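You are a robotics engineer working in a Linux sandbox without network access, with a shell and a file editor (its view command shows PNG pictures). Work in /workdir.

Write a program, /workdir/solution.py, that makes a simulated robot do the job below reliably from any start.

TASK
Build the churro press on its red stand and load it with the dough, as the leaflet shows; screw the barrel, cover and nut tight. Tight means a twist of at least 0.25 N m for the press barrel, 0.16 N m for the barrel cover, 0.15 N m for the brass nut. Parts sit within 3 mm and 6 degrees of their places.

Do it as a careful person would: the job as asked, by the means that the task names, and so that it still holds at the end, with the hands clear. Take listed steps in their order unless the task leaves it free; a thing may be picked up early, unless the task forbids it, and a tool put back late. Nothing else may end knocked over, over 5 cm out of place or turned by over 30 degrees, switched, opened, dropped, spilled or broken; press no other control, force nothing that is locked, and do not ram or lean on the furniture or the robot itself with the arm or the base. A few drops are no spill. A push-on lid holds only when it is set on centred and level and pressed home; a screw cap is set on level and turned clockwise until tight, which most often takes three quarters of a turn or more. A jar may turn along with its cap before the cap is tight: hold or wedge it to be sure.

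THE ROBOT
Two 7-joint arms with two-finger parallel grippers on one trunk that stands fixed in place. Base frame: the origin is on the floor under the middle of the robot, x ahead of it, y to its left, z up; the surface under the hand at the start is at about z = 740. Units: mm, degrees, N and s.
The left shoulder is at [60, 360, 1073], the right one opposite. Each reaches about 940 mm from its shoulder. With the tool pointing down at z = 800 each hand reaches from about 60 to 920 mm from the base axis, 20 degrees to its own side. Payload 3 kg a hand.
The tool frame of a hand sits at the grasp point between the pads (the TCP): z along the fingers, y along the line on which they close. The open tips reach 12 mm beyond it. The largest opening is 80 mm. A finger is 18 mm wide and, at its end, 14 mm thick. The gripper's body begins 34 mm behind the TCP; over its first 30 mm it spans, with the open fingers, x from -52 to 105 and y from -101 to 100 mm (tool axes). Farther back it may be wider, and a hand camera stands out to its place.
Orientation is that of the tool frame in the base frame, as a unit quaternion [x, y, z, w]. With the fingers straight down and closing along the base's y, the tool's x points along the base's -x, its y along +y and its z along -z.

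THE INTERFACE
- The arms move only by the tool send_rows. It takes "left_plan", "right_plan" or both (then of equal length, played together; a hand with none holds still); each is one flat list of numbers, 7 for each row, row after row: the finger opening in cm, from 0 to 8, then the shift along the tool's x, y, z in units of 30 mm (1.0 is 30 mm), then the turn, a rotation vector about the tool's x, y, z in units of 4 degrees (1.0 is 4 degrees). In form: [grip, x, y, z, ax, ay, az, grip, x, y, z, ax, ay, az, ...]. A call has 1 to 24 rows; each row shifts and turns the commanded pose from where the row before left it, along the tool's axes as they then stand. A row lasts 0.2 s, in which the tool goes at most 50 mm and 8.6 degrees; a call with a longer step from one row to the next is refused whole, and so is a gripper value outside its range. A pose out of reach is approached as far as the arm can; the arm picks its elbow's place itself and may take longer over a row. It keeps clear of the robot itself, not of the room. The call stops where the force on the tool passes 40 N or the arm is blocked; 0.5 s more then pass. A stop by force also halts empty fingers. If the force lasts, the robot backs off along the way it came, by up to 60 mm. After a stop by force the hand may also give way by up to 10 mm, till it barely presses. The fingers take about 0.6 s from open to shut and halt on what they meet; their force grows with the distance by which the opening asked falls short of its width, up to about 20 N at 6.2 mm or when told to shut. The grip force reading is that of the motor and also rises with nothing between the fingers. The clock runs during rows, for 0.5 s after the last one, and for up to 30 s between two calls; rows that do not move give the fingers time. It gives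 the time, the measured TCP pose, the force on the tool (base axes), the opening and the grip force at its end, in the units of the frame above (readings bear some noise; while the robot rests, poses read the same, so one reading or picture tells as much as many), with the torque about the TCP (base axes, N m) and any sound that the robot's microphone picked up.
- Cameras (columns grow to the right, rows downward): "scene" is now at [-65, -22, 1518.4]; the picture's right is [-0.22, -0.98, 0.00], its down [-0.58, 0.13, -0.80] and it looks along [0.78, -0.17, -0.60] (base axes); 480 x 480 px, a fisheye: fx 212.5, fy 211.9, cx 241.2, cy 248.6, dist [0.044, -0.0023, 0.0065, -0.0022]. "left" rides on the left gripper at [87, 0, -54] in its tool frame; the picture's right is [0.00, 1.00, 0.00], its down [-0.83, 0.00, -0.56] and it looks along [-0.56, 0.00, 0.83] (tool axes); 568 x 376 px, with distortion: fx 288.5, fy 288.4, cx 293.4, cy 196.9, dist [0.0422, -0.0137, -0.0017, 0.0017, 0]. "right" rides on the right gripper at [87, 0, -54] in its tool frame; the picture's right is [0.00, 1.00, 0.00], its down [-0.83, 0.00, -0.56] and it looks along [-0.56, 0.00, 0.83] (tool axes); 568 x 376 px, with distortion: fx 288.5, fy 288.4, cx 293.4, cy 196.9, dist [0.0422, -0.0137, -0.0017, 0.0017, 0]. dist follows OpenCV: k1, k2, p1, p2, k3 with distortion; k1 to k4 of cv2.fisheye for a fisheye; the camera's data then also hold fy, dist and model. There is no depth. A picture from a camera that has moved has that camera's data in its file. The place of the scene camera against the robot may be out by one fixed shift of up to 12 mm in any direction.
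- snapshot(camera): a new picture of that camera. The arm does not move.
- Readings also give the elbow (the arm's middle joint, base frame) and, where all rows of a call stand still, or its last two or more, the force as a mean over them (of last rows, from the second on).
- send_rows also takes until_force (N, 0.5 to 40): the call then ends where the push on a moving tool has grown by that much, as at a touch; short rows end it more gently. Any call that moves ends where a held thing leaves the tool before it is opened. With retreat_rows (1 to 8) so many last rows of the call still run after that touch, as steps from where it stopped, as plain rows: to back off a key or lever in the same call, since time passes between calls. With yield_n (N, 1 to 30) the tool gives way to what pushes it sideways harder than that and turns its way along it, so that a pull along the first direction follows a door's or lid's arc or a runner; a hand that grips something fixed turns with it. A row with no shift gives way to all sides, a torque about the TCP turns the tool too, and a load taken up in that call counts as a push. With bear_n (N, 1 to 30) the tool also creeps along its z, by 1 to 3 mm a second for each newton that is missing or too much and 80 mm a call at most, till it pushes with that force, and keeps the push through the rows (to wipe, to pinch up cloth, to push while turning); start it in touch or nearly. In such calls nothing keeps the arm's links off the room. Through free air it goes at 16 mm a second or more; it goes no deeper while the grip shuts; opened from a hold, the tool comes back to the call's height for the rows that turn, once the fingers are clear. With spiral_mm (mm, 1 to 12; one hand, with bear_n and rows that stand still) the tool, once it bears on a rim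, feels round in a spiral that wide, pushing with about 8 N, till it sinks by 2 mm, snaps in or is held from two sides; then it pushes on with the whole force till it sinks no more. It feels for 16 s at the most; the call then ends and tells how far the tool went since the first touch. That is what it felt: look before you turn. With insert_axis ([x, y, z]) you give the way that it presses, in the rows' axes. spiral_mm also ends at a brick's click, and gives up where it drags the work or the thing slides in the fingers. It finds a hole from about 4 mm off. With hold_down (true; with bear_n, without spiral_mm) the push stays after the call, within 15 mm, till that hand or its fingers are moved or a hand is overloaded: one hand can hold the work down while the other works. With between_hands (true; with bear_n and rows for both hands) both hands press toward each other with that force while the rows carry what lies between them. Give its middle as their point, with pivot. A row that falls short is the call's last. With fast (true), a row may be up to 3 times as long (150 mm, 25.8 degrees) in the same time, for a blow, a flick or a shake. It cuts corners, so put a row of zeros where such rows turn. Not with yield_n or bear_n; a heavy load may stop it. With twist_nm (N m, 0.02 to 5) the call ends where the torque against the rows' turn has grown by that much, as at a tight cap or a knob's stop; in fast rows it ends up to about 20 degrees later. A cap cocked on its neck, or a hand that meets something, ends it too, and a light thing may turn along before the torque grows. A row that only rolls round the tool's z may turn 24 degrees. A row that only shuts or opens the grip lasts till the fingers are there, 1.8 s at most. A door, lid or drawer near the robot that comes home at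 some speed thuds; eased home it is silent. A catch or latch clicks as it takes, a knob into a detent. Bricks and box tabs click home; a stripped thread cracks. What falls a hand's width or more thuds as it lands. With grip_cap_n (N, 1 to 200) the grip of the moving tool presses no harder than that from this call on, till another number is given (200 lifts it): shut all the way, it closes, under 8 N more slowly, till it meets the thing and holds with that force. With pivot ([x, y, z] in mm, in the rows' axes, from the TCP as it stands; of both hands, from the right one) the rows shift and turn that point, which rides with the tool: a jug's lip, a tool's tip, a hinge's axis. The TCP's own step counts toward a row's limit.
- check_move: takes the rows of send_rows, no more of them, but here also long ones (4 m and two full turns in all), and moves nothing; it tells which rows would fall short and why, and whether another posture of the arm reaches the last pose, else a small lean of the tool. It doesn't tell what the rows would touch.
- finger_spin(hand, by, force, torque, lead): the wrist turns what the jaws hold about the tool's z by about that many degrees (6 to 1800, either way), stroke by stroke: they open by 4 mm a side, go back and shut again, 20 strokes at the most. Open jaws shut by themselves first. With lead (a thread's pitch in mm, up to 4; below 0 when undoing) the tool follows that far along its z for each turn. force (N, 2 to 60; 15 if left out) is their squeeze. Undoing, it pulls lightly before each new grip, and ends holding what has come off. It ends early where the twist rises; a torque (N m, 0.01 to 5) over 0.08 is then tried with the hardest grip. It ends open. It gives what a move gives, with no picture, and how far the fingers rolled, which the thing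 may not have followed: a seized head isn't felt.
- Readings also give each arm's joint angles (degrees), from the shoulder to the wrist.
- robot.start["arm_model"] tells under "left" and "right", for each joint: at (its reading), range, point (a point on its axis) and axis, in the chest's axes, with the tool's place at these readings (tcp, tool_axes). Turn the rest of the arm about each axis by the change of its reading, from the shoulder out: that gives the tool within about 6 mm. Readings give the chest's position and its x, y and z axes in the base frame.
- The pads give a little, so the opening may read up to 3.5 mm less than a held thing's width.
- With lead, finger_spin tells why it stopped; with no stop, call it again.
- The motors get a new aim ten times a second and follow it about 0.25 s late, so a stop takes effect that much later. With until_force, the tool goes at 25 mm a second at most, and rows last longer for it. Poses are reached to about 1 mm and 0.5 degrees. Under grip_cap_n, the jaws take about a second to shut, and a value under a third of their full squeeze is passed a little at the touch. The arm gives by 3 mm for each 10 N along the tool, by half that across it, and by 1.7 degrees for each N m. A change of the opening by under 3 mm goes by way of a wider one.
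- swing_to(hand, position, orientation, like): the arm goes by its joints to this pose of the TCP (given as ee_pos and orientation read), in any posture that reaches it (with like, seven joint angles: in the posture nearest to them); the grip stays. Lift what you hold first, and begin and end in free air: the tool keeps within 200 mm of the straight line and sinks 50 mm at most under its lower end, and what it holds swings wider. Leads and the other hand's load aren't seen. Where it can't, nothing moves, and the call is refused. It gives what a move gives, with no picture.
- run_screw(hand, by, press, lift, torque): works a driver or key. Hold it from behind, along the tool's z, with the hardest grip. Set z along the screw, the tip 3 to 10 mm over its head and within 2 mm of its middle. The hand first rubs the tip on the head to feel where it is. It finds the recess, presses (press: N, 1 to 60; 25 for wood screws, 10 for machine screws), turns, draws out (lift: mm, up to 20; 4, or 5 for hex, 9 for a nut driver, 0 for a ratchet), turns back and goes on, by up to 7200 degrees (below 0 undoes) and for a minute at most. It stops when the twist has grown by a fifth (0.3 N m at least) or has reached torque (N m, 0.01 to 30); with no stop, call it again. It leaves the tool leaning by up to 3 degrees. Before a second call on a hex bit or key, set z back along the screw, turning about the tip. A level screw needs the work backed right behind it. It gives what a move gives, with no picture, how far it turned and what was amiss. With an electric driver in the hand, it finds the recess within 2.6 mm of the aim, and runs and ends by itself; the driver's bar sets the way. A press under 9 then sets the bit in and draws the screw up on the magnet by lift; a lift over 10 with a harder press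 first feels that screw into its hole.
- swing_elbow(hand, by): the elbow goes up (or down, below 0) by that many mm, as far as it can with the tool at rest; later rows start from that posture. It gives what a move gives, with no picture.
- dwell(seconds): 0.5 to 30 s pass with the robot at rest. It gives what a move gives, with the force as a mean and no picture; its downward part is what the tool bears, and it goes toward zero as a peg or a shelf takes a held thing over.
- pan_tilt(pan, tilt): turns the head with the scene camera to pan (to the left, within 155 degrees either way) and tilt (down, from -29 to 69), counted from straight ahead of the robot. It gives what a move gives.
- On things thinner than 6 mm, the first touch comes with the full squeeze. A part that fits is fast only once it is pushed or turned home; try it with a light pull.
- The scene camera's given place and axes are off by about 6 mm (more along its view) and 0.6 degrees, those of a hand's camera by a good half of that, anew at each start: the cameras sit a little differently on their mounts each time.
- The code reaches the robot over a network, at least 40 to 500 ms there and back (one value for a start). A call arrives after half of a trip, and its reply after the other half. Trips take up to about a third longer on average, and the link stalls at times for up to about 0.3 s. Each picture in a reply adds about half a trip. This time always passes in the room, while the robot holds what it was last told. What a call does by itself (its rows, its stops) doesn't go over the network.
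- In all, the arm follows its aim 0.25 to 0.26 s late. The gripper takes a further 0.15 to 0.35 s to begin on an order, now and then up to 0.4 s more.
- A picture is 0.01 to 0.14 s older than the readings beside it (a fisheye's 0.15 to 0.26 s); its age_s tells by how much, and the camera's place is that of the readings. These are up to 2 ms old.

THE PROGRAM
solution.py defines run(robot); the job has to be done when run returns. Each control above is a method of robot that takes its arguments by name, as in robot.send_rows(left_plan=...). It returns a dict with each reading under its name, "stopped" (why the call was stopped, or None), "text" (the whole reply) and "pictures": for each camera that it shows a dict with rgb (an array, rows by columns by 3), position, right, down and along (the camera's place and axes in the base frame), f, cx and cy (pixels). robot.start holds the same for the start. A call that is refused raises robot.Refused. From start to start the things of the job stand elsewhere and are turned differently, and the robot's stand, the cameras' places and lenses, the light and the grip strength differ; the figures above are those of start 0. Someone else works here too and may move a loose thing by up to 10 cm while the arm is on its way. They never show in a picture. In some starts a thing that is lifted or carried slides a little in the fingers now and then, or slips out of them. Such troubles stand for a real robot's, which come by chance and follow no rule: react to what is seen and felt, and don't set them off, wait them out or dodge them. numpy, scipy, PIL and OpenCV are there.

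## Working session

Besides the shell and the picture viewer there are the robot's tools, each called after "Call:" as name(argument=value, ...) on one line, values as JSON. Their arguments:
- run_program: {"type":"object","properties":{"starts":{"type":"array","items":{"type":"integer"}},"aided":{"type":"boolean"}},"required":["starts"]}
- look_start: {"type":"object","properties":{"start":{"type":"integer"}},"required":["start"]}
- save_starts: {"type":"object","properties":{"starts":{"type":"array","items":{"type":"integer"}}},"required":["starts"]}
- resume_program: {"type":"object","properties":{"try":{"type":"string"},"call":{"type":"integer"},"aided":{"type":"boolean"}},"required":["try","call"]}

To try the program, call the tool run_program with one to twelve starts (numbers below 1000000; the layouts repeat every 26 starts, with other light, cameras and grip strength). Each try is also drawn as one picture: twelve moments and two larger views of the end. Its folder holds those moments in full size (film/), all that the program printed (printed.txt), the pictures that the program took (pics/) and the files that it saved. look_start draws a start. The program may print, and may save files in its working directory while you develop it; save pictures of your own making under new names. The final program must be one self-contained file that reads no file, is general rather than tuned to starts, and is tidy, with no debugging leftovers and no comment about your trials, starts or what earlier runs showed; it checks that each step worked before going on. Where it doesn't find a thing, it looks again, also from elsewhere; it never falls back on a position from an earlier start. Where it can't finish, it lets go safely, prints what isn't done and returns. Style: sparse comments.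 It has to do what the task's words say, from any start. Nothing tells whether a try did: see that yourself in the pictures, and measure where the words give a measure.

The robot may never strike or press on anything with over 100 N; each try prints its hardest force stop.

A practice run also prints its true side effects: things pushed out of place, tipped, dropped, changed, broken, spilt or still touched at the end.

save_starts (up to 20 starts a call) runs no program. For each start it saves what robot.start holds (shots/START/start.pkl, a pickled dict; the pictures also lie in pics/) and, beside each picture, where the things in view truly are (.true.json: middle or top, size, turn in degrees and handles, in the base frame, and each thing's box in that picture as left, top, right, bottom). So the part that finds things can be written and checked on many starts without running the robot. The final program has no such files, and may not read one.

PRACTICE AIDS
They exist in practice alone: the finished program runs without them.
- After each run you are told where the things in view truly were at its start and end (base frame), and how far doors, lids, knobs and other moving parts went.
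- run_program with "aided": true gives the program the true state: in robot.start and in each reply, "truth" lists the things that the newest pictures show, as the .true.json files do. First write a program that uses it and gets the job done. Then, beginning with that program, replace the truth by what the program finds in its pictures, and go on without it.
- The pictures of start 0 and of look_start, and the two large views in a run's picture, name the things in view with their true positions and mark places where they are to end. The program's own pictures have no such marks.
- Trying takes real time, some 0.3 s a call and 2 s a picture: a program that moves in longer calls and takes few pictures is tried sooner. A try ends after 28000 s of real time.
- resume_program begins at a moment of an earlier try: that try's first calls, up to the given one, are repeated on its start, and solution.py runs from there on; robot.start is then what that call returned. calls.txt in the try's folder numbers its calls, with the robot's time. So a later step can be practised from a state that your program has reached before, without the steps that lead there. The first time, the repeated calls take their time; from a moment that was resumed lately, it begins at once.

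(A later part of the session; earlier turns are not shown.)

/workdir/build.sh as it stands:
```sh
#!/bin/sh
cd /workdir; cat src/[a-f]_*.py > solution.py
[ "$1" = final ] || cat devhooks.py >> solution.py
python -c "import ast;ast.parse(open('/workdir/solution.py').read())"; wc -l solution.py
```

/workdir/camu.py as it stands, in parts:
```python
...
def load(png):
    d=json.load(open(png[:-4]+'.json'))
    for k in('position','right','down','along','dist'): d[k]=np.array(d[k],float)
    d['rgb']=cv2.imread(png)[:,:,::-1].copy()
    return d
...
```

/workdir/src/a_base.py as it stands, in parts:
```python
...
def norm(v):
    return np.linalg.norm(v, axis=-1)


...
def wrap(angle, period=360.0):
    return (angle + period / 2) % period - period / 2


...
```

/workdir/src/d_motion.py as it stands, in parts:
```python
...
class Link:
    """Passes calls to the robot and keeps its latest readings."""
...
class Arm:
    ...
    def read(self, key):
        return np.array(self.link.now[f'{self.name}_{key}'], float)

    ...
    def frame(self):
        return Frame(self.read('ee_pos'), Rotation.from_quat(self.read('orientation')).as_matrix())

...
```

```bash
cd /workdir && cat src/e_plan.py
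```

```text
# ---------------------------------------------------------------- planning

Move = namedtuple('Move', 'cost arm pose hover opening end', defaults=[None])
PALM_POINTS = Shape('palm', PALM).rims[0]


def reach_below(tilt):
    """How far the lowest corner of a finger lies under the grasp point."""
    return 12 * np.cos(np.radians(tilt)) + 9.5 * abs(np.sin(np.radians(tilt)))


def gripped(body, pose):
    """The body in the tool's frame once the pads have centred it."""
    body = body.moved(pose.frame.inverse())
    axis = body.frame.rot[:, 2]
    if abs(axis[1]) < 0.7:
        body = body.moved(Frame(np.zeros(3), turn(np.degrees(np.cross(axis, unit(axis * [1, 0, 1]))))))
    return body.moved(Frame(body.middle * [0, -1, 0], np.eye(3)))


def usual_load(part, tilt):
    pose = Pose(UP * (part.tips + reach_below(tilt)), 0.0, tilt)
    return gripped(Body(part, Frame(np.zeros(3), np.eye(3))), pose)


def levelling(load):
    """The tilt of the tool at which the load stands upright or, failing that, lies flat; and whether it stands."""
    x, y, z = load.frame.rot[:, 2]
    tilt = float(np.degrees(np.arctan2(x, -z)))
    if abs(y) > 0.7:
        return 0.0, False
    return (tilt, True) if abs(tilt) < 62 else (wrap(tilt + 90, 180), False)


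def setting(load, spot, yaw):
    """The tool pose in which the load rests on the spot."""
    pose = Pose(np.zeros(3), float(yaw), levelling(load)[0])
    body = load.moved(pose.frame)
    return pose._replace(pos=spot - vec(body.middle[:2], body.cloud[:, 2].min()))


def windings(arm, spot, yaw, step):
    """The yaws that many degrees apart which the wrist might reach over the spot, clockwise."""
    first = yaw + step * np.floor((arm.kin.heading(spot) + 205 - yaw) / step)
    return np.arange(first, arm.kin.heading(spot) - 205, -step)


def cheapest(moves):
    return min((move for move in moves if move and np.isfinite(move.cost)), key=lambda move: move.cost, default=None)


class Space:
    """The points that an arm has to keep clear of."""

    def __init__(self, arm, clouds):
        self.kin = arm.kin
        self.points = np.vstack(clouds)
        self.around = cache(lambda cell: self.points[(np.abs(self.points - 60 * np.array(cell)) < 250).all(1)])
        self.tall = cKDTree(self.points[self.points[:, 2] > TABLE + 60], balanced_tree=False)

    def crowding(self, pose, opening, margin=0.0, load=None):
        """A cost that grows as the hand nears things, infinite within the margin."""
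        frame = pose.frame
        if frame.pos[2] + (PALM_POINTS @ frame.rot[2]).min() < TABLE + 4 + margin:
            return np.inf
        local = frame.local(self.around(tuple(np.round(frame.points(UP * -70) / 60))))
        if load:
            near = local[norm(local - load.middle) < load.shape.size + margin]
            if load.moved(frame).cloud[:, 2].min() < TABLE + margin or load.distance(near).min(initial=99) < margin:
                return np.inf
        x, y, z = local.T
        local = local[(x > -75) & (x < 135) & (np.abs(y) < 125) & (z < 35)]
        if not len(local):
            return 0.0
        gaps = np.array([solid.distance(local).min() - allowance
                         for solids, allowance in ((fingers(opening), 0.3), (PALM, 4)) for solid in solids])
        return np.inf if gaps.min() < margin else 0.3 * (np.maximum(0, 1 - gaps / 12) ** 2).sum()

    def postures(self, poses):
        """The joint angles for the poses and what they cost, infinite where the arm cannot take them."""
        joints, reached = self.kin.solve(poses)
        gaps = self.tall.query(self.kin.limbs(joints), distance_upper_bound=120)[0].min(1) - LINK_RADIUS
        costs = self.kin.strain(joints, [pose.tilt for pose in poses]) + ramp(-gaps, -45, -8)
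        return joints, np.where(reached & (gaps > 8), costs, np.inf)

    def efforts(self, poses, hovers):
        return self.postures(poses + hovers)[1].reshape(2, -1).max(0)

    def descent(self, pose, hover, opening):
        return max(self.crowding(pose.towards(hover, t), opening) for t in (0, 0.3, 0.65, 1))

    def passable(self, start, goal, opening, margin, load):
        count = 2 + int(max(norm(goal.pos - start.pos) / 22, np.hypot(goal.yaw - start.yaw, goal.tilt - start.tilt) / 10))
        poses = [start.towards(goal, t) for t in np.linspace(0, 1, count)]
        if margin and any(self.crowding(pose, opening, margin, load) == np.inf for pose in poses):
            return False
        joints, costs = self.postures(poses)
        return np.isfinite(costs[1:]).all() and np.abs(np.diff(joints, axis=0)).max() < 45


class Planner:
    def __init__(self, scene, arms):
        self.scene, self.arms = scene, arms
        self.chance = np.random.default_rng(0)
        self.whims = {}
        self.variety = 0.0

    def partner(self, arm):
        return self.arms[arm is self.arms[0]]

    def space(self, arm, bodies, extra=()):
        other = self.partner(arm)
        return Space(arm, [body.cloud for body in bodies]
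                     + [BACK_SHELF.cloud, other.cloud if other.busy else other.rest_cloud, *extra])

    def vary(self, amount):
        """Makes later choices differ from the ones that failed."""
        self.variety, self.whims = amount, {}

    def preference(self, arm, pose):
        key = arm.name, round(pose.yaw / 30), round(pose.tilt / 10)
        whim = self.whims.setdefault(key, self.chance.random())
        return self.variety * whim + abs(pose.yaw - arm.aim.yaw) / 2000 - 0.15 * pose.near(arm.aim.at(pose.pos[2]), 12, 5)

    def route(self, arm, goal):
        """Waypoints that rise, cross over and come down to the goal."""
        start, load = arm.aim, arm.load
        space = self.space(arm, self.scene.others(load and load.shape))
        opening = max(arm.jaws, arm.opening)
        ups, downs = ([pose] + [pose.raised(rise) for rise in (25, 60, 110, 170, 240, 320) if pose.pos[2] + rise < 1170]
                      for pose in (start, goal))
        middle, shoulder = start.towards(goal, 0.5), arm.kin.shoulder
        vias = [Pose(vec(shoulder[:2] + reach * unit(middle.pos[:2] - shoulder[:2]), height), middle.yaw)
                for reach in (450, 600) for height in (950, 1090, 1170)]
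        nodes = ups + downs + vias
        first, last, via = np.split(np.arange(len(nodes)), [len(ups), len(ups) + len(downs)])

        def length(path):
            return norm(np.diff([start.pos, *(nodes[i].pos for i in path), goal.pos], axis=0)).sum() + 100 * len(path)

        @cache
        def passable(a, b, margin):
            return a == b or space.passable(nodes[a], nodes[b], opening, margin, load)

        paths = sorted([*product(first, last), *product(first, via, last)], key=length)
        for margin, path in product((20, 8), paths):
            if (passable(0, path[0], 0) and passable(path[-1], len(ups), 0)
                    and all(passable(a, b, margin) for a, b in zip(path, path[1:]))):
                return [nodes[i] for i in path if i not in (0, len(ups))] + [goal]
        raise Trouble(f'the {arm.name} hand finds no clear way')

    def grips(self, arm, body):
        """The ways to take hold of a body, each with a cost and the body as the hand would treat it."""
        part = body.shape
        if body.frame.lean < 45:
            yaws = windings(arm, body.middle, body.frame.yaw if part.period else 0, 180 if part is HANDLE else 15)
            for tilt, shift, yaw in product((0, 12, -12, 24, -24, 50), (0, 32, -32) if part is HANDLE else (0,), yaws):
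                spot = body.frame.points(vec(shift, 0, part.tips)) + UP * reach_below(tilt)
                yield abs(tilt) / 25 + abs(shift) / 30, Pose(spot, yaw, tilt), body
        else:
            flipped = Body(part, body.frame.then(Frame(UP * part.height, about_y(180))))
            ways = [(body, 0, depth) for depth in (0.2, 0.45)]
            if part is DOUGH:
                ways += [(flipped, 0, 0.2), (flipped, 0, 0.45), (body, 90, 0.5)]
            for (lying, across, depth), tilt in product(ways, (0, 12, 24, 40, 50, -12, -24)):
                for yaw in windings(arm, body.middle, bearing(lying.frame.rot[:, 2]) + across, 180):
                    spot = lying.frame.points(UP * part.height * (1 - depth))
                    spot[2] = max(spot[2], TABLE + 1.5 + reach_below(tilt))
                    yield depth, Pose(spot, yaw, tilt), lying

    def grasp(self, part, destination=None, obstacles=None):
        """The best way to pick the part up so that it can go on to the destination, or None."""
        body = self.scene.bodies[part]
        obstacles = self.scene.others(part) if obstacles is None else obstacles
        if any(overlaps(body.moved(Frame(UP * rise, np.eye(3))), [other], 1.5, 1) for rise in (8, 20)
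               for other in obstacles if other.shape in self.scene.loose and other.middle[2] > body.middle[2]):
            return None
        options, onward, best = [], {}, None
        top = body.cloud[:, 2].max()
        for arm in self.arms:
            space = self.space(arm, obstacles)
            costs, poses, bodies = zip(*self.grips(arm, body))
            hovers = [pose.at(max(top + 12 + reach_below(pose.tilt), pose.pos[2] + 35)) for pose in poses]
            costs = space.efforts(list(poses), hovers) + costs + [self.preference(arm, pose) for pose in poses]
            options += [(Move(cost, arm, pose, hover, None), space, held)
                        for cost, pose, hover, held in zip(costs, poses, hovers, bodies) if np.isfinite(cost)]
        for move, space, held in sorted(options, key=lambda option: option[0].cost):
            known = [m.cost for key, m in onward.items() if m and key[0] == move.arm.name]
            ahead = min(known, default=0) if body.frame.lean < 45 else 0
            if best and move.cost + ahead + 0.02 > best[0].cost:
                continue
            load = gripped(held, move.pose)
            if min(solid.distance(load.cloud).min() for solid in PALM) < 1:
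                continue
            move = cheapest(move._replace(opening=opening, cost=move.cost + extra + space.descent(move.pose, move.hover, opening))
                            for opening, extra in ((min(80, span(load) + 24), 0), (span(load) + 11, 0.4)))
            if move and destination:
                kept = load.frame.rot if part is COLLAR else load.frame.rot[:, 2]
                key = move.arm.name, *np.round(vec(load.frame.pos, 10 * kept.ravel()))
                if key not in onward:
                    onward[key] = destination(move.arm, load)
                move = onward[key] and move._replace(cost=move.cost + onward[key].cost)
            if move and (not best or move.cost < best[0].cost):
                best = move, held
        return best and best[0]._replace(end=best[1])

    def lowerings(self, arm, load, spot, yaws, height, space):
        """For each yaw, the move that brings the load down on the spot from that height and lets it go."""
        poses = [setting(load, spot, yaw) for yaw in yaws]
        hovers = [pose.raised(height - spot[2]) for pose in poses]
        opening = span(load) + 13
        return [Move(cost + (space.descent(pose, hover, opening) if np.isfinite(cost) else 0), arm, pose, hover, opening)
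                for cost, pose, hover in zip(space.efforts(poses, hovers), poses, hovers)]

    def preferred(self, moves):
        return cheapest(move._replace(cost=move.cost + self.preference(move.arm, move.pose)) for move in moves)

    def sweep(self, arm, load, spot, height, space, least):
        """The longest clockwise turn of the load on the spot, as a move to its start with the yaw of its end."""
        moves = self.lowerings(arm, load, spot, windings(arm, spot, 0, 10), height, space)
        costs = np.array([move.cost for move in moves])
        runs = ndimage.find_objects(ndimage.label(costs < costs.min() + 0.6)[0])
        run = max((moves[cells] for cells, in runs), key=len, default=[])
        if 10 * (len(run) - 1) < least:
            return None
        return run[0]._replace(cost=costs.min() + 8 / len(run), end=run[-1].pose.yaw)

    def seat(self, arm, load):
        """The best way to bring the load to its seat on the press, or None."""
        part, scene = load.shape, self.scene
        spot, height = scene.on_axis(part.seat), scene.top + 20
        space = self.space(arm, scene.others(part))
        tilt, stands = levelling(load)
        if not stands or abs(tilt) > 30 and part not in (COVER, DOUGH) or part is HANDLE and abs(load.middle[0]) > 20:
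            return None
        if part.thread or part is HANDLE:
            return self.sweep(arm, load, spot, height, space, 100 if part is HANDLE else 30)
        yaws = windings(arm, spot, 0, 20)
        if part is COLLAR:
            yaw = scene.bodies[STAND].frame.yaw - load.moved(setting(load, spot, 0).frame).frame.yaw
            yaws = windings(arm, spot, yaw, 180)
        return self.preferred(self.lowerings(arm, load, spot, yaws, height, space))

    def free_spots(self, part):
        """Roomy places on the table that both arms reach."""
        spots = np.array([(x, y, TABLE) for x in range(370, 730, 20) for y in range(-300, 301, 20)], float)
        room = np.full(len(spots), 75.0)
        for body in self.scene.others(part):
            tall = body.shape is STAND or body.cloud[:, 2].max() > TABLE + 40
            room = np.minimum(room, body.distance(spots + 5 * UP) - part.radius - 60 * tall)
        reaches = np.array([norm(spots[:, :2] - arm.kin.shoulder[:2]) for arm in self.arms])
        worth = room - np.maximum(0, reaches.max(0) - 680) / 2 - np.maximum(0, 450 - reaches.min(0)) / 2
        worth -= norm(spots - self.scene.on_axis(0)) / 50
        chosen = []
        for spot in spots[np.argsort(-worth)[:60]]:
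            if all(norm(spot - other) > 70 for other in chosen):
                chosen.append(spot)
        return chosen[:3]

    def spot(self, arm, load):
        """The best way to stand the load on a free place of the table, or None."""
        space = self.space(arm, self.scene.others(load.shape))
        for rank, spot in enumerate(self.free_spots(load.shape)):
            move = self.preferred(self.lowerings(arm, load, spot, windings(arm, spot, 0, 30), TABLE + 35, space))
            if move:
                return move._replace(cost=move.cost + rank + 4 * (not levelling(load)[1]))
        return None

    def screwing(self, part, arms=None, extra=(), least=30):
        """The best way to grip a mounted part and turn it on, or None."""
        spot = self.scene.seated(part).frame.pos
        moves = []
        for arm in arms or [arm for arm in self.arms if not arm.busy]:
            space = self.space(arm, self.scene.others(part), extra)
            for tilt in (50, 58) if part is COVER else (0, 15, -15):
                move = self.sweep(arm, usual_load(part, tilt), spot, self.scene.top + 15 - part.tips, space, least)
                moves.append(move and move._replace(cost=move.cost + abs(tilt) / 30))
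        return cheapest(moves)

    def steadying(self, yaws):
        """The best way for one hand to hold an end of the handle, lying at one of the yaws,
        that leaves the other hand room to turn the nut."""
        centre = self.scene.on_axis(HANDLE.seat + HANDLE.height / 2)
        options = []
        for arm in self.arms:
            space = self.space(arm, self.scene.others(HANDLE))
            poses = [Pose(centre + np.sign(tilt) * about_z(wound) @ [50, 0, 0], wound, tilt) for yaw in yaws
                     for wound in windings(arm, centre, yaw, 180) for tilt in (60.0, 75.0, 90.0, -60.0, -75.0, -90.0)]
            hovers = [pose.raised(50) for pose in poses]
            joints = arm.kin.solve(poses)[0]
            costs = space.efforts(poses, hovers) + [self.preference(arm, pose) for pose in poses]
            options += [(Move(cost + space.descent(pose, hover, 48), arm, pose, hover, 48.0), posture)
                        for cost, pose, hover, posture in zip(costs, poses, hovers, joints) if np.isfinite(cost)]
        moves = []
        for move, posture in sorted(options, key=lambda option: option[0].cost)[:24]:
            cloud = move.arm.kin.cloud(posture, move.pose.frame, 24)
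            other = self.partner(move.arm)
            space = self.space(other, self.scene.others(NUT), [cloud])
            turning = self.sweep(other, usual_load(NUT, 0), self.scene.seated(NUT).frame.pos, self.scene.top + 10, space, 30)
            moves.append(turning and move._replace(cost=move.cost + turning.cost))
        return cheapest(moves)

    def blocker(self, part):
        """A loose neighbour that has to go before the part can be picked up, or None."""
        scene, body = self.scene, self.scene.bodies[part]
        near = sorted(neighbours(body, [scene.bodies[other] for other in scene.loose], 110),
                      key=lambda other: other.distance(body.cloud).min())
        movable = [other.shape for other in near if self.grasp(other.shape, self.spot)]
        freeing = [shape for shape in movable if self.grasp(part, self.spot, scene.others(part, shape))]
        return (freeing + movable + [None])[0]

    def shut_in(self, part):
        """Whether the growing press will keep the hands from the part by the time that it is needed."""
        fixed = self.scene.others(*STEPS) + [self.scene.seated(earlier) for earlier in STEPS[:STEPS.index(part)]]
        return not self.grasp(part, None, fixed)
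```

```bash
cd /workdir && cat src/f_task.py
```

```text
# ---------------------------------------------------------------- the job

VIEWPOINTS = [[(430, 440, 1120, 0, 15), (430, 130, 1120, 0, 15), (660, 90, 1080, 25, 0), (680, 470, 1080, -35, 0)],
              [(380, 300, 1080, 50, 10), (520, 60, 1090, -50, 20), (700, 200, 1080, -90, 10), (640, 520, 1060, 40, 15)],
              [(330, 420, 1000, -60, 20), (380, 60, 1080, 70, 25), (700, 60, 1080, 80, 25), (740, 400, 1040, 0, 20)]]


class Job:
    def __init__(self, robot):
        self.link = Link(robot)
        self.arms = [Arm(self.link, name) for name in ('left', 'right')]
        self.cameras = {arm.name: Camera() for arm in self.arms}
        self.scene = Scene()
        self.plan = Planner(self.scene, self.arms)
        self.done = []

    # Getting about and looking

    def park(self, arm):
        if not arm.aim.near(arm.rest, 10, 5):
            arm.move(*self.plan.route(arm, arm.rest))

    def travel(self, arm, goal):
        other = self.plan.partner(arm)
        if not other.busy:
            self.park(other)
        if arm.aim.near(goal, 10, 8):
            arm.move(goal)
        else:
            arm.move(*self.plan.route(arm, goal), speed=30 if arm.load else 42)

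    def photograph(self, arm):
        arm.pause(2)
        picture = self.link('snapshot', camera=arm.name)['pictures'][arm.name]
        if arm.load:
            self.scene.bodies[arm.load.shape] = arm.load.moved(arm.frame)
        return View(self.cameras[arm.name], picture, arm.frame, arm.opening)

    def photographs(self, arm, poses):
        """Pictures from those of the poses that the arm can get to."""
        views = []
        for pose in poses:
            try:
                self.travel(arm, pose)
            except Trouble:
                continue
            views.append(self.photograph(arm))
        return views

    def survey(self):
        """Looks over the table, from new places each time, until everything is found."""
        views = []
        for viewpoints in VIEWPOINTS:
            for arm in self.arms:
                arm.jaws = 80.0
                views += self.photographs(arm, [Pose(vec(x, arm.side * y, z), arm.side * yaw, tilt)
                                                for x, y, z, yaw, tilt in viewpoints])
            self.scene.find_all(views)
            if not set(self.scene.missing) - {BOARD}:
                return views
        raise Trouble('not found: ' + ', '.join(shape.name for shape in self.scene.missing))

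    def get_bearings(self):
        views = self.survey()
        self.scene.calibrate(views)
        above = self.scene.on_axis(170)
        for arm in reversed(self.arms):
            heading = arm.kin.heading(above)
            views += self.photographs(arm, [Pose(above, heading + arm.side * yaw) for yaw in (-110, -20, 70)])
        self.scene.calibrate(views)

    def look(self, arm, wanted):
        """Updates the scene from where the hand is; `wanted` is a loose part or the stand."""
        scene, view = self.scene, self.photograph(arm)
        held = arm.load and arm.load.shape
        if held:
            scene.bodies[held] = scene.in_hand(held, view, arm.aim.yaw)
            arm.load = scene.bodies[held].moved(arm.frame.inverse())
        if wanted is STAND and not scene.track_press(view):
            raise Trouble('the stand is not where it was')
        if wanted in scene.loose and not scene.track(wanted, view):
            del scene.bodies[wanted]
            raise Trouble(f'the {wanted.name} is not where it was')
        scene.notice_changes(view, wanted, held)

    def approach(self, choose, wanted):
        """Hovers over the chosen place until a look from there no longer changes the choice."""
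        last = None
        for _ in range(6):
            move = choose()
            if not move:
                raise Trouble('no hand can get there')
            if last and move.arm is last.arm and move.hover.near(last.hover, 7, 8):
                return move
            if not move.arm.load:
                move.arm.jaws = move.opening
            self.travel(move.arm, move.hover)
            self.look(move.arm, wanted)
            last = move
        raise Trouble('things keep moving')

    # Picking up and setting down

    def close_on(self, move, body):
        arm, part = move.arm, body.shape
        arm.jaws = move.opening
        arm.settle(move.hover)
        if arm.feel(move.pose, force=7) and arm.aim.pos[2] > move.pose.pos[2] + 2:
            raise Trouble(f'the fingers met something on the way to the {part.name}')
        arm.settle(move.pose)
        self.shut(arm, body)

    def shut(self, arm, body):
        width = arm.set_jaws(0)
        if not -4.5 < width - span(gripped(body, arm.aim)) < 4:
            raise Trouble(f'the fingers closed on {width:.0f} mm instead of on the {body.shape.name}')

    def take(self, part, destination):
        move = self.approach(lambda: self.plan.grasp(part, destination), part)
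        arm = move.arm
        self.close_on(move, move.end)
        arm.load = gripped(move.end, arm.pose)
        arm.move(move.pose.raised(12), speed=8)
        arm.move(move.hover, speed=20)
        return arm

    def let_go(self, arm, opening, height):
        if arm.load:
            self.scene.bodies[arm.load.shape] = arm.load.moved(arm.frame)
        arm.load, arm.busy = None, False
        arm.set_jaws(opening)
        if arm.aim.pos[2] < height:
            arm.move(arm.aim.raised(8), speed=8)
            arm.move(arm.aim.at(max(height, arm.aim.pos[2])), speed=25)

    def put_down(self, arm):
        part = arm.load.shape
        move = self.approach(lambda: self.plan.spot(arm, arm.load), None)
        arm.move(move.hover, move.pose.raised(6), speed=15)
        if not arm.feel(move.pose.raised(-4), force=4, speed=2) and arm.load.moved(arm.frame).cloud[:, 2].min() > TABLE:
            raise Trouble(f'the {part.name} did not reach the table')
        self.let_go(arm, move.opening, arm.load.moved(arm.frame).cloud[:, 2].max() + 30)
        body = self.scene.bodies[part]
        self.scene.bodies[part] = resting(part, about_z(body.frame.yaw) if body.frame.lean < 45 else body.frame.rot, body.middle)

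    def set_aside(self, part):
        self.put_down(self.take(part, self.plan.spot))

    def make_room(self):
        for part in self.scene.loose:
            if self.plan.shut_in(part):
                self.free(part)
                self.set_aside(part)

    def free(self, part):
        for _ in range(3):
            if self.plan.grasp(part, self.plan.spot):
                return
            blocker = self.plan.blocker(part)
            if blocker:
                self.set_aside(blocker)
        raise Trouble(f'no hand can get at the {part.name}')

    # Mounting

    def lower(self, move):
        """Lowers the load onto its seat, feeling for the way in, and tells whether it got there."""
        arm, goal = move.arm, move.pose
        part = arm.load.shape

        def short():
            return arm.pose.pos[2] - goal.pos[2] > 1.8

        def straighten():
            arm.pause(2)
            arm.sync()

        down = [float(v) for v in -goal.frame.rot[2]]
        arm.settle(move.hover)
        arm.settle(move.hover.raised(-15))
        if part is DOUGH:
            arm.feel(goal, force=4)
        elif not arm.feel(goal.raised(3), force=5) or arm.aim.pos[2] < goal.pos[2] + 5:
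            arm.feel(goal.raised(-3.5), force=4, speed=1.5)
        if short() and not (part is HANDLE and arm.pose.pos[2] - goal.pos[2] < 16):
            arm.pause(4, bear_n=6, spiral_mm=3.5, insert_axis=down)
            straighten()
        if short() and part is HANDLE and arm.pose.pos[2] - goal.pos[2] < 16:
            arm.send(arm.line([arm.aim._replace(yaw=goal.yaw - 100)], spin=1.4), bear_n=4, insert_axis=down)
            straighten()
        if short():
            arm.feel(arm.aim.at(goal.pos[2] - 2), force=5, speed=2.5)
        return not short()

    def insert(self, arm):
        part = arm.load.shape
        for _ in range(3):
            move = self.approach(lambda: self.plan.seat(arm, arm.load), STAND)
            if self.lower(move):
                break
            arm.move(arm.aim.at(move.hover.pos[2]), speed=12)
        else:
            raise Trouble(f'the {part.name} does not go into its place')
        if part.thread:
            arm.load = None
            self.scene.bodies[part] = self.scene.seated(part)
            self.scene.mounted.append(part)
            self.stroke(arm, part, move.end, push=1.0)
            arm.set_jaws(move.opening)
        else:
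            self.let_go(arm, move.opening, max(self.scene.top, TABLE + part.seat + part.height) + 50)
            self.check(arm, part)

    def check(self, arm, part):
        view = self.photograph(arm)
        self.scene.bodies[part] = self.scene.seated(part)
        self.scene.track_press(view)
        if part is DOUGH:
            self.scene.mounted.append(part)
        elif not self.scene.confirm(part, view):
            raise Trouble(f'the {part.name} does not show in its place')

    def mount(self, part):
        for _ in range(3):
            if self.plan.grasp(part, self.plan.seat):
                break
            self.free(part)
            if not self.plan.grasp(part, self.plan.seat):
                self.set_aside(part)
        self.insert(self.take(part, self.plan.seat))

    # Screwing

    def stroke(self, arm, part, end, push=0.0, spin=7.5):
        """Turns the gripped part clockwise to that yaw, or until it is tight, and tells whether it is."""
        pitch, wanted = part.thread
        goal = arm.aim._replace(yaw=end).raised(-push - pitch * (arm.aim.yaw - end) / 360)
        if push:
            arm.move(arm.aim.raised(-push))
        for _ in range(8):
            if not arm.send(arm.line([goal], spin=spin), twist_nm=0.85 * wanted):
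                break
            for nudges in range(14):
                twist = arm.twist()
                if twist >= wanted:
                    return True
                if twist < 0.13 and nudges > 1 or arm.aim.yaw < end:
                    break
                arm.send([arm.aim._replace(yaw=arm.aim.yaw - 0.7)])
            if arm.aim.yaw < end + 3:
                break
        return False

    def grip_to_turn(self, part, least=30):
        """Grips a mounted part at the start of a stroke and returns the move."""
        move = self.plan.screwing(part, least=least)
        if not move:
            raise Trouble(f'no hand can turn the {part.name}')
        arm = move.arm
        move = move._replace(pose=move.pose.raised(part.thread.pitch * (move.pose.yaw - move.end) / 360))
        if not self.regrip(move, part):
            self.clear_press()
            arm.jaws = move.opening
            self.travel(arm, move.hover)
            self.look(arm, STAND)
            axis = self.scene.on_axis(0)[:2]
            move = move._replace(pose=move.pose._replace(pos=vec(axis, move.pose.pos[2])),
                                 hover=move.hover._replace(pos=vec(axis, move.hover.pos[2])))
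            self.close_on(move, self.scene.seated(part))
        return move

    def regrip(self, move, part):
        """Winds the open hand back round the part and grips it again, if the hand is there already."""
        arm = move.arm
        if not arm.aim._replace(yaw=move.pose.yaw).near(move.pose, 9, 3):
            return False
        arm.set_jaws(move.opening)
        arm.pause()
        arm.sync()
        arm.move(move.pose._replace(yaw=arm.aim.yaw))
        arm.settle(move.pose)
        self.shut(arm, self.scene.seated(part))
        return True

    def clear_press(self):
        for arm in self.arms:
            if not arm.busy and norm(arm.aim.pos[:2] - self.scene.on_axis(0)[:2]) < 70:
                self.let_go(arm, max(arm.jaws, arm.opening + 13), self.scene.top + 40)

    def screw(self, part, most, spin=7.5, least=30):
        """Turns a mounted part by at most that many degrees and tells whether it got tight."""
        move, turned = self.grip_to_turn(part, least), 0
        while not self.stroke(move.arm, part, move.end, spin=spin):
            turned += move.pose.yaw - move.end
            if turned >= most:
                return move.arm, False
            self.regrip(move, part)
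        return move.arm, True

    def tighten(self, part):
        arm, tight = self.screw(part, 360 * (part.sink / part.thread.pitch + 2))
        self.clear_press()
        if not tight:
            raise Trouble(f'the {part.name} does not get tight')
        self.check(arm, part)

    def turn_handle(self, yaw, within):
        """Turns the handle to that yaw by the nut, which takes it along once it has run down."""
        for _ in range(12):
            move = self.grip_to_turn(NUT)
            for _ in range(2):
                self.scene.bodies[HANDLE] = self.scene.handle_on_press(self.photograph(move.arm))
                behind = (self.scene.bodies[HANDLE].frame.yaw - yaw + 2 * within) % 180 - 2 * within
                if abs(behind) < within:
                    self.clear_press()
                    return
                self.stroke(move.arm, NUT, max(move.end, move.arm.aim.yaw - behind))
        raise Trouble('the handle does not turn into place')

    def tighten_nut(self):
        """The plunger turns freely, so one hand holds the handle while the other tightens the nut."""
        self.screw(NUT, 360 * NUT.sink / NUT.thread.pitch)
        move = self.plan.steadying(range(0, 180, 15))
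        if not move:
            raise Trouble('no hand can hold the handle')
        self.turn_handle(move.pose.yaw, 5)
        move = self.plan.steadying([self.scene.bodies[HANDLE].frame.yaw])
        if not move:
            raise Trouble('no hand can hold the handle as it lies')
        helper = move.arm
        helper.jaws = move.opening
        self.travel(helper, move.hover)
        self.close_on(move, self.scene.bodies[HANDLE])
        helper.busy = True
        arm, tight = self.screw(NUT, 720, spin=2.0, least=20)
        self.clear_press()
        self.park(arm)
        self.let_go(helper, move.opening, move.hover.pos[2])
        if not tight:
            raise Trouble('the brass nut does not get tight')

    # Keeping going

    def recover(self):
        """Frees the hands and looks for whatever has gone missing."""
        for arm in self.arms:
            arm.sync()
            if arm.dropped:
                self.scene.bodies.pop(arm.load.shape, None)
                arm.load = None
            if arm.load:
                self.put_down(arm)
            else:
                self.let_go(arm, min(80, max(arm.jaws, arm.opening + 13)), arm.aim.pos[2] + 40)
        if set(self.scene.missing) - {BOARD}:
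            self.survey()

    def persist(self, what, action, attempts=6):
        for attempt in range(attempts):
            try:
                if attempt:
                    self.recover()
                self.plan.vary(0.5 * attempt)
                return action()
            except Trouble as trouble:
                print(f'{what}: {trouble}')
        raise Trouble(f'gave up on this step: {what}')

    def step(self, part):
        if part not in self.scene.mounted:
            if part in (COLLAR, BARREL):
                self.make_room()
            self.mount(part)
        if part is NUT:
            self.tighten_nut()
        elif part.thread:
            self.tighten(part)

    def work(self):
        self.persist('finding the parts', self.get_bearings, 2)
        for part in STEPS:
            self.persist(part.name, lambda: self.step(part))
            self.done.append(part.name)
        self.persist('lining up the handle', lambda: self.turn_handle(self.scene.bodies[STAND].frame.yaw, 2))

    def withdraw(self):
        for action in (self.recover_hands, *(lambda arm=arm: self.park(arm) for arm in self.arms)):
            try:
                action()
            except Trouble as trouble:
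                print(f'withdrawing: {trouble}')

    def recover_hands(self):
        for arm in self.arms:
            if arm.load:
                self.put_down(arm)
            arm.busy = False
        self.clear_press()


def run(robot):
    job = Job(robot)
    try:
        job.work()
        print('The press is built, loaded and screwed tight.')
    except Trouble as trouble:
        print(f'{trouble}. Not done:', ', '.join(part.name for part in STEPS if part.name not in job.done))
    job.withdraw()
```

```bash
cd /workdir && cat dev.py && cat t_plan.py && ls runs | tail -30 && cat shots/0/pics/000_scene.true.json | head -c 2500
```

```text
import json,glob,pickle,sys,os,time
SRC=''.join(open(f).read() for f in sorted(glob.glob('/workdir/src/[a-c]_*.py')) if 'motion' not in f)
exec(compile(SRC,'SRC','exec'))
np.set_printoptions(precision=2, suppress=True, linewidth=200)
SH=dict(stand=STAND,collar=COLLAR,nozzle=NOZZLE,ring=RING,barrel=BARREL,roll=DOUGH,plunger=PLUNGER,cover=COVER,handle=HANDLE,nut=NUT,board=BOARD)
def tbody(t):
    sh=SH.get(t['name'].split()[-1])
    if sh is None: return None
    R=about_z(t['yaw'])
    if t['tilt']>3: R=about_z(t['yaw'])@about_y(t['tilt'])
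    c=np.array(t['centre'],float)
    H={STAND:64,NUT:19}.get(sh,sh.height)
    pos=c-R[:,2]*H/2
    if t['tilt']<=1:
        for z in (740,752):
            if abs(pos[2]-z)<1: pos[2]=z
    return Body(sh,Frame(pos,R))
def loadrun(d):
    L=json.load(open(d+'/log.json'))
    fs=sorted(f for f in glob.glob(d+'/pics/*.png') if 'scene' not in f and '/000_' not in f)
    for l,f in zip(L,fs):
        p=json.load(open(f[:-4]+'.json')); p['rgb']=cv2.imread(f)[:,:,::-1].copy(); l['pic']=p; l['file']=f
        l['tool']=Frame(np.array(l['pos']),np.array(l['rot']))
    return L
RUNS=sorted(glob.glob('/workdir/runs/019_*')+glob.glob('/workdir/runs/020_*'))
def views_of(L):
    cams={'left':Camera(),'right':Camera()}
    V=[]
    for l in L:
        v=View(cams[l['arm']],l['pic'],l['tool'],l['w']); v.l=l; V.append(v)
    return cams,V
def truths(L):
    T={}
    for l in L:
        for t in l['truth']: T[t['name'].split()[-1]]=t
    return T
def draw(v,bodies,k=2,others=(),only=None,hand=False):
    im=cv2.resize(v.l['pic']['rgb'][:,:,::-1],None,fx=k,fy=k,interpolation=cv2.INTER_CUBIC)
    for b in (only or bodies):
        c=v.contour([b],[o for o in bodies if o is not b]+list(others))
        for p,i,o in zip(c.pixels,c.inner,c.outer):
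            cv2.circle(im,tuple(np.round(((p+0.5)*k-0.5)*16).astype(int)),int(9*max(1,k/3)),(0,255,0) if i!=o and i<SHINY else (255,255,0),-1,cv2.LINE_AA,4)
    if hand:
        for p in v.project(v.hand.frame.points(v.hand.shape.rims[0])): cv2.circle(im,tuple(np.round(p*k).astype(int)),1,(255,0,255),-1)
    return im
def crop(v,b,bodies,size=300,pad=1.15):
    P=v.project(b.cloud); c=(P.min(0)+P.max(0))/2; h=max((P.max(0)-P.min(0)).max()/2*pad,12); k=size/2/h
    M=np.array([[k,0,size/2-c[0]*k],[0,k,size/2-c[1]*k]])
    im=cv2.warpAffine(v.l['pic']['rgb'][:,:,::-1],M,(size,size),flags=cv2.INTER_CUBIC)
    ct=v.contour([b],[o for o in bodies if o.shape is not b.shape])
    for p,i,o in zip(ct.pixels,ct.inner,ct.outer):
        cv2.circle(im,tuple(np.round((M@[*p,1])*16).astype(int)),11,(0,255,0) if i!=o and i<SHINY else (255,255,0),-1,cv2.LINE_AA,4)
    return im
MOUNT=Frame(vec(87,0,-54),Rotation.from_matrix(np.array([[0,1,0],[-0.83,0,-0.56],[-0.56,0,0.83]]).T).as_matrix())
def loadpic(f,w=80):
    p=json.load(open(f[:-4]+'.json')); p['rgb']=cv2.imread(f)[:,:,::-1].copy()
    eye=Frame(np.array(p['position']),Rotation.from_matrix(np.array([p['right'],p['down'],p['along']]).T).as_matrix())
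    return dict(pic=p,file=f,tool=eye.then(MOUNT.inverse()),w=w,arm='left' if 'left' in f else 'right')
import json,glob,pickle,sys,time
exec(compile(''.join(open(f).read() for f in sorted(glob.glob('/workdir/src/[a-f]_*.py'))),'SRC','exec'))
np.set_printoptions(precision=1, suppress=True, linewidth=200)
SH=dict(stand=STAND,collar=COLLAR,nozzle=NOZZLE,ring=RING,barrel=BARREL,roll=DOUGH,plunger=PLUNGER,cover=COVER,handle=HANDLE,nut=NUT,board=BOARD)
def tbody(t):
    n=t['name'].split()[-1]; c=np.array(t['centre'],float)
    if n=='leaflet': R=about_z(t['yaw']+90); return Body(LEAFLET,Frame(vec(c[:2]-R[:2,0]*96,740),R@about_y(27)))
    sh=SH[n]; R=about_z(t['yaw'])@about_y(t['tilt'] if t['tilt']>3 else 0)
    pos=c-R[:,2]*{STAND:64,NUT:19}.get(sh,sh.height)/2
    for z in (740,752):
        if abs(pos[2]-z)<1 and t['tilt']<2: pos[2]=z
    return Body(sh,Frame(pos,R))
LYING=pickle.load(open('/workdir/lying.pkl','rb'))
class Rb:
    Refused=KeyError
def layout(n):
    r=Rb(); r.start=pickle.load(open(f'/workdir/shots/{n}/start.pkl','rb')); T={}
    for c in ('scene','left','right'):
        for t in json.load(open(f'/workdir/shots/{n}/pics/000_{c}.true.json'))['things']: T[t['name']]=t
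    for d in glob.glob('/workdir/runs/0[12][90]_start*'):
        if d.split('/')[-1][:3] in ('019','020') and int(d.split('start')[-1])%26==n:
            for l in json.load(open(d+'/log.json')):
                for t in l['truth']: T.setdefault(t['name'],t)
    job=Job(r); job.scene.bodies={b.shape:b for b in map(tbody,[t for t in T.values() if t['name'].split()[-1] in [*SH,'leaflet']])}
    for a in job.arms: a.aim=a.rest
    if n in LYING: job.scene.bodies[DOUGH]=Body(DOUGH,Frame(*LYING[n]))
    return job
def simulate(job,verbose=False):
    sc,pl=job.scene,job.plan; out=''
    def go(arm,goal):
        o=pl.partner(arm)
        if not o.aim.near(o.rest,1,1) and not o.busy: pl.route(o,o.rest); o.aim=o.rest
        r=pl.route(arm,goal); arm.aim=goal; return len(r)
    def carry(part,dest):
        m=pl.grasp(part,dest)
        if not m: raise Trouble(out+' no grasp '+part.name)
        a=m.arm; a.jaws=m.opening; go(a,m.hover); a.load=gripped(m.end,m.pose); a.jaws=0
        a.read=lambda k,a=a,w=span(a.load):np.array(w) if k=='opening' else Arm.read(a,k)
        d=dest(a,a.load); go(a,d.hover); sc.bodies[part]=a.load.moved(d.pose.frame); a.load=None; a.aim=d.hover.raised(10); return m,d
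    def aside(part):
        nonlocal out
        for k in range(3):
            if pl.grasp(part,pl.spot): break
            b=pl.blocker(part)
            if not b: raise Trouble('stuck '+part.name)
            carry(b,pl.spot); out+=' [blocker %s]'%b.name.split()[-1]
            if pl.grasp(part,pl.seat): return
        m,d=carry(part,pl.spot); out+=' [aside %s %s%d]'%(part.name.split()[-1],m.arm.name[0],m.pose.tilt)
    for p in sc.loose:
        if pl.shut_in(p): out+=' shut-in'; aside(p)
    for p in STEPS:
        if p not in sc.bodies: sc.bodies[p]=sc.seated(p); sc.mounted.append(p); out+=' (no %s)'%p.name; continue
        for k in range(3):
            if pl.grasp(p,pl.seat): break
            aside(p)
        else: raise Trouble(out+' cannot mount '+p.name)
        m,d=carry(p,pl.seat); sc.bodies[p]=sc.seated(p); sc.mounted.append(p)
        out+=' %s:%s%s%s'%(p.name.split()[-1][:3],m.arm.name[0],'/t%d'%m.pose.tilt if m.pose.tilt else '','(%.1f)'%m.cost if m.cost>2.5 else '')
        if p.thread:
            s=pl.screwing(p); out+='~%s%d'%(s.arm.name[0],s.pose.yaw-s.end) if s else '~NONE'
    h=pl.steadying(range(0,180,15)); out+=' help %s'%(h and '%s %d t%d c%.1f'%(h.arm.name[0],h.pose.yaw-h.arm.kin.heading(h.pose.pos),h.pose.tilt,h.cost))
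    if h: go(h.arm,h.hover)
    return out
if __name__=='__main__':
    for n in map(int,sys.argv[1:]):
        t0=time.time()
        try: out=simulate(layout(n))
        except Trouble as e: out='TROUBLE %s'%e
        print(n,out,'%.0fs'%(time.time()-t0),flush=True)
012_start14
012_start24
013_start24
014_start24
015_start24
016_start24
017_start24
018_start24
019_start26
019_start27
019_start28
019_start29
019_start30
019_start31
019_start32
019_start33
019_start34
019_start35
019_start36
019_start37
020_start38
020_start41
020_start42
020_start44
020_start45
020_start46
020_start47
020_start48
020_start49
020_start51
{"time_s": 0.0, "things": [{"name": "press stand", "centre": [740.0, -176.0, 772.0], "size": [160.0, 120.0, 64.0], "yaw": 143.0, "tilt": 0, "foot_top_z": [740.0, 804.0], "box": [220, 258, 252, 286]}, {"name": "nozzle collar", "centre": [586.0, -191.0, 753.0], "size": [124.0, 60.0, 26.0], "yaw": 84.0, "tilt": 0, "foot_top_z": [740.0, 766.0], "box": [233, 288, 260, 300]}, {"name": "star nozzle", "centre": [666.0, -11.0, 747.0], "size": [36.0, 36.0, 14.0], "yaw": -59.0, "tilt": 0, "foot_top_z": [740.0, 754.0], "box": [203, 284, 211, 291]}, {"name": "sealing ring", "centre": [334.0, 160.0, 743.0], "size": [59.0, 59.0, 6.0], "yaw": 57.0, "tilt": 0, "foot_top_z": [740.0, 746.0], "box": [165, 346, 182, 362]}, {"name": "dough roll", "centre": [477.0, 207.0, 769.0], "size": [43.0, 43.0, 58.0], "yaw": 79.0, "tilt": 0, "foot_top_z": [740.0, 798.0], "box": [154, 315, 167, 330]}, {"name": "press plunger", "centre": [780.0, -17.0, 808.0], "size": [47.0, 47.0, 136.0], "yaw": 139.0, "tilt": 0, "foot_top_z": [740.0, 875.0], "box": [202, 252, 211, 275]}, {"name": "wooden handle", "centre": [665.0, -430.0, 747.0], "size": [120.0, 24.0, 14.0], "yaw": -21.0, "tilt": 0, "foot_top_z":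 [740.0, 754.0], "box": [285, 267, 290, 285]}, {"name": "press barrel", "centre": [581.0, 455.0, 797.0], "size": [62.0, 62.0, 114.0], "yaw": -177.0, "tilt": 0, "foot_top_z": [740.0, 854.0], "box": [99, 291, 121, 318]}, {"name": "barrel cover", "centre": [542.0, 74.0, 752.0], "size": [60.0, 60.0, 24.0], "yaw": -20.0, "tilt": 0, "foot_top_z": [740.0, 764.0], "box": [184, 302, 198, 315]}, {"name": "brass nut", "centre": [498.0, -150.0, 750.0], "size": [26.0, 26.0, 19.0], "yaw": -156.0, "tilt": 0, "foot_top_z": [740.0, 759.0]}, {"name": "dough board", "centre": [660.0, 220.0, 746.0], "size": [110.0, 100.0, 12.0], "yaw": -90.0, "tilt": 0, "foot_top_z": [740.0, 752.0], "box": [148, 284, 173, 305]}, {"name": "churro press leaflet", "centre": [960.0, -74.0, 873.0], "size": [420.0, 193.0, 265.0], "yaw": -90.0, "tilt": 0, "foot_top_z": [740.0, 1005.0], "box": [174, 205, 251, 267]}]}
```

```bash
cd /workdir && cat exlib.py | head -150; ls runs/018_start24 runs/018_start24/pics | head -40; head -c 1500 runs/018_start24/calls.txt
```

```text
np.set_printoptions(precision=2, suppress=True, linewidth=200)
def brief(a,tag=''):
    r=a.link.now; p=a.pose
    known=('chest','head','elbow','joint','time','ee_pos','orientation','force','torque','opening','stopped in','stops so')
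    extra=[l for l in r['text'].split('\n') if not any(k in l.split(':')[0] for k in known)]
    print('  ',tag,'t',r['time'],p.pos,'yaw %.1f %.1f'%(p.yaw,p.tilt),'F',a.force,'M',a.read('wrist_torque'),'w',a.read('opening'),*extra,(r['stopped'] or '')[:75])
def truth(link,cam='scene'):
    return {t['name'].split()[-1]:t for t in link('snapshot',camera=cam)['truth']}
def show(link,names,cam='scene'):
    T=truth(link,cam); print('   TRUE',*[(n,T.get(n) and (T[n]['centre'],T[n]['yaw'],T[n]['tilt'])) for n in names.split()])
def pick(a,c,z,yaw,w,high,tilt=0):
    g=Pose(vec(c['centre'][:2],z),yaw,tilt); a.jaws=min(80,w+24)
    a.move(a.aim.at(max(high,a.aim.pos[2])),g.at(high),g.raised(20)); a.settle(g.raised(10)); a.feel(g); a.set_jaws(0); brief(a,'grip')
    a.move(g.raised(15),speed=10); a.move(g.at(high))
def release(a,w,up=60):
    a.set_jaws(w); a.move(a.aim.raised(15),speed=10); a.move(a.aim.raised(up))
def insert(a,S,yaw,high,z0,zs,tilt=0,sp=4):
    g=Pose(vec(S,zs),yaw,tilt); a.move(g.at(high),g.at(z0+10)); a.settle(g.at(z0)); a.feel(g.raised(-3)); brief(a,'touch')
    if a.pose.pos[2]>zs+1.5: a.pause(4,bear_n=9,spiral_mm=sp,insert_axis=list(-a.frame.rot[2])); brief(a,'spiral')
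def pick2(a,name,dz,yaw,w,high,tilt=0):
    for k in range(4):
        c=truth(a.link)[name]; yw=yaw(c) if callable(yaw) else yaw
        g=Pose(vec(c['centre'][:2],c['centre'][2]+dz),yw,tilt); a.jaws=min(80,w+24)
        a.move(a.aim.at(max(high,a.aim.pos[2])),g.at(high),g.raised(30))
        c2=truth(a.link,a.name).get(name,c)
        if norm(np.array(c2['centre'])-c['centre'])>1.5: print('moved'); continue
        a.settle(g.raised(10)); a.feel(g,force=7); a.set_jaws(0); brief(a,'grip '+name)
        try:
            a.move(g.raised(15),speed=10); a.move(g.at(high))
            if a.read('opening')>3: return
        except Lost: print('lost')
def strokes(a,S,y0,y1,tilt,tw,hold,w,names,n=14):
    for k in range(n):
        p=a.pose; dn=list(-p.frame.rot[2]); e=Pose(vec(S,p.pos[2]),y1,tilt)
        a.move(e._replace(yaw=y0))
        stop=a.send(a.line([e],spin=7.5),twist_nm=tw,bear_n=4,insert_axis=dn); brief(a,'stroke')
        if k==0: print(a.read('joint angles'))
        if stop: break
        z=a.pose.pos[2]; a.set_jaws(w); a.move(Pose(vec(S,z+0.7),y0,tilt)); show(a.link,names,a.name); a.set_jaws(0)
    a.pause(3); brief(a,'held')
    for i in range(6):
        if abs(a.read('wrist_torque')[2])>hold: break
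        a.send([a.aim._replace(yaw=a.aim.yaw-0.5)]*3); brief(a,'tweak')
runs/018_start24:
calls.txt
film
film.png
pics
printed.txt
solution.py

runs/018_start24/pics:
000_left.json
000_left.png
000_right.json
000_right.png
000_scene.json
000_scene.png
005_scene.json
005_scene.png
006_scene.json
006_scene.png
009_right.json
009_right.png
028_scene.json
028_scene.png
030_left.json
030_left.png
031_scene.json
031_scene.png
033_left.json
033_left.png
068_scene.json
068_scene.png
070_left.json
070_left.png
092_scene.json
092_scene.png
094_left.json
094_left.png
116_left.json
116_left.png
117_scene.json
1 2.5 s send_rows
2 5.3 s send_rows
3 6.5 s pan_tilt
4 6.6 s snapshot
5 6.8 s snapshot
6 11.9 s send_rows
7 12.1 s snapshot
8 12.9 s send_rows
9 13.8 s send_rows
10 14.6 s send_rows
11 15.4 s send_rows
12 16.2 s send_rows
13 17.5 s send_rows
14 19.2 s send_rows
15 20.4 s send_rows
16 22.4 s send_rows
17 26.0 s send_rows
18 28.2 s send_rows
19 29.5 s send_rows
20 30.5 s send_rows
21 32.0 s send_rows
22 35.5 s send_rows
23 35.6 s snapshot
24 39.9 s send_rows
25 40.0 s snapshot
26 40.2 s snapshot
27 43.5 s send_rows
28 43.6 s snapshot
29 44.5 s send_rows
30 45.3 s send_rows
31 46.2 s send_rows
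32 47.0 s send_rows
33 47.8 s send_rows
34 48.6 s send_rows
35 49.5 s send_rows
36 50.3 s send_rows
37 51.1 s send_rows
38 52.3 s send_rows
39 54.1 s send_rows
40 55.1 s send_rows
41 56.7 s send_rows
42 62.3 s send_rows
43 63.4 s send_rows
44 64.2 s send_rows
45 65.0 s send_rows
46 65.8 s send_rows
47 66.7 s send_rows
48 67.5 s send_rows
49 68.3 s send_rows
50 69.2 s send_rows
51 70.0 s send_rows
52 70.8 s send_rows
53 72.9 s send_rows
54 74.2 s send_rows
55 75.3 s send_rows
56 76.7 s send_rows
57 76.8 s snapshot
58 81.3 s send_rows
59 81.5 s snapshot
60 82.3 s send_rows
61 83.2 s send_rows
62 84.0 s send_rows
63 84.8 s send_rows
64 85.7 s send_rows
65 86.9 s send_rows
66 88.6 s send_rows
67 89.7 s send_rows
68 91.5 s send_rows
69 94.1 s send_rows
70 94.9 s send_rows
71 95.8 s send_rows
72 96.6 s send_rows
73 98.2 s send_rows
74 99.5 s send_rows
75 100.5 s send_rows
76 101.9 s send_rows
77
```

```bash
cd /workdir && cat > devhooks.py <<'EOF'


# ---- development hooks
import functools, json, pickle, time, traceback
np.set_printoptions(precision=1, suppress=True, linewidth=220)
_LOG = open('log.txt', 'w')
_S = dict(depth=0, n=0, truth={}, job=None, shots=[], pics=0)
_SH = dict(stand=STAND, collar=COLLAR, nozzle=NOZZLE, ring=RING, barrel=BARREL, roll=DOUGH, plunger=PLUNGER, cover=COVER, handle=HANDLE, nut=NUT, board=BOARD)


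def _log(*a):
    print(' ' * _S['depth'] + ' '.join(str(x) for x in a), file=_LOG, flush=True)


def _fmt(x):
    if isinstance(x, Shape): return x.name
    if isinstance(x, Arm): return x.name
    if isinstance(x, Pose): return '(%s y%.1f t%.1f)' % (x.pos, x.yaw, x.tilt)
    if isinstance(x, Move): return 'Move(%.1f %s %s o%.0f %s)' % (x.cost, x.arm.name, _fmt(x.pose), x.opening or 0, _fmt(x.end))
    if isinstance(x, Body): return '<%s %s y%.0f l%.1f>' % (x.shape.name, x.middle, x.frame.yaw, x.frame.lean)
    if isinstance(x, float): return '%.3g' % x
    if isinstance(x, (list, tuple)): return '[' + ' '.join(map(_fmt, x)) + ']'
    if isinstance(x, View) or callable(x): return ''
    return str(x)


_call = Link.__call__


def _logged_call(self, control, **kw):
    _S['n'] += 1
    try:
        r = _call(self, control, **kw)
    except Trouble as e:
        _log('#%d REFUSED' % _S['n'], control, e); raise
    if control == 'snapshot':
        _S['seen'] = r.get('truth') or []
        return r
    job = _S['job']
    names = [k[:-5] for k in kw if k.endswith('_plan')] or ([kw['hand']] if 'hand' in kw else ['left', 'right'])
    known = ('chest', 'head', 'elbow', 'joint', 'time', 'ee_pos', 'orientation', 'force', 'torque', 'opening', 'stopped in', 'stops so', 'truth')
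    extra = [l for l in r['text'].split('\n') if l and not any(k in l.split(':')[0] for k in known)]
    s = '#%d t%.1f %s' % (_S['n'], r['time'], control[:5])
    for a in job.arms:
        if a.name in names:
            m = a.read('wrist_torque')
            s += ' %s%s %s F%s M[%.2f %.2f %.2f] w%.1f' % (a.name[0], len(kw.get(a.name + '_plan', [])) // 7 or '', _fmt(a.pose), a.read('force'), *m, a.opening)
    _log(s, *['%s=%s' % (k, _fmt(v)) for k, v in kw.items() if not k.endswith('_plan') and k != 'insert_axis'], *[e[:200] for e in extra], ('STOP ' + r['stopped'][:110]) if r['stopped'] else '')
    return r


Link.__call__ = _logged_call


def _trace(cls, name):
    f = getattr(cls, name)

    @functools.wraps(f)
    def g(self, *a, **k):
        _log('>', name, *map(_fmt, a), *['%s=%s' % (x, _fmt(y)) for x, y in k.items()])
        _S['depth'] += 1
        try:
            r = f(self, *a, **k)
        except Trouble as e:
            _S['depth'] -= 1; _log('!', name, e); raise
        _S['depth'] -= 1
        if r is not None and not isinstance(r, list): _log('<', name, _fmt(r))
        return r
    setattr(cls, name, g)


for _n, _f in list(vars(Job).items()):
    if callable(_f) and not _n.startswith('_') and _n not in ('photograph', 'park', 'persist', 'work'):
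        _trace(Job, _n)
for _n in ('find', 'confirm', 'track', 'track_press', 'in_hand', 'handle_on_press', 'calibrate'):
    if hasattr(Scene, _n): _trace(Scene, _n)
_trace(Arm, 'twist')
_photo = Job.photograph


def _pack(scene):
    return {s.name: (b.frame.pos, b.frame.rot) for s, b in scene.bodies.items()}


def _compare(job, things):
    out = []
    for t in things:
        sh = _SH.get(t['name'].split()[-1])
        if sh in job.scene.bodies:
            b = job.scene.bodies[sh]
            d = b.middle - t['centre']
            dy = wrap(b.frame.yaw - t['yaw'], 180) if sh.period else 0
            if norm(d) > 1.6 or abs(dy) > 1.5 or t['tilt'] > 1 or sh in job.scene.mounted[-1:]:
                out.append('%s d%s dy%.0f T%s y%.0f t%.0f;' % (t['name'].split()[-1], d, dy, np.array(t['centre']), t['yaw'], t['tilt']))
    if out: _log('TRUTH', *out)


def _logged_photo(self, arm):
    v = _photo(self, arm)
    _S['shots'].append(dict(n=_S['n'], arm=arm.name, tool=tuple(arm.frame), w=arm.opening, error=v.camera.error, table=v.camera.table,
                            bodies=_pack(self.scene), mounted=[p.name for p in self.scene.mounted], truth=_S['seen'], held=arm.load and arm.load.shape.name))
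    _log('photo #%d' % _S['n'], arm.name, 'j', arm.read('joint angles').round())
    return v


Job.photograph = _logged_photo


def _after(cls, name):
    f = getattr(cls, name)

    def g(self, *a, **k):
        try:
            return f(self, *a, **k)
        finally:
            _compare(_S['job'], _S.get('seen', []))
    setattr(cls, name, g)


for _n in ('look', 'check', 'get_bearings'):
    _after(Job, _n)
_init = Job.__init__


def _logged_init(self, robot):
    _S['job'] = self
    _init(self, robot)


Job.__init__ = _logged_init
_run = run


def run(robot):
    try:
        _run(robot)
    except Exception:
        _log(traceback.format_exc()); print(traceback.format_exc()[-700:])
    finally:
        pickle.dump(_S['shots'], open('shots.pkl', 'wb'))
        print('t=%.0f calls=%d cpu=%.0f' % (_S['job'].link.now['time'], _S['n'], time.process_time()))
EOF
./build.sh
```

```text
1837 solution.py
```

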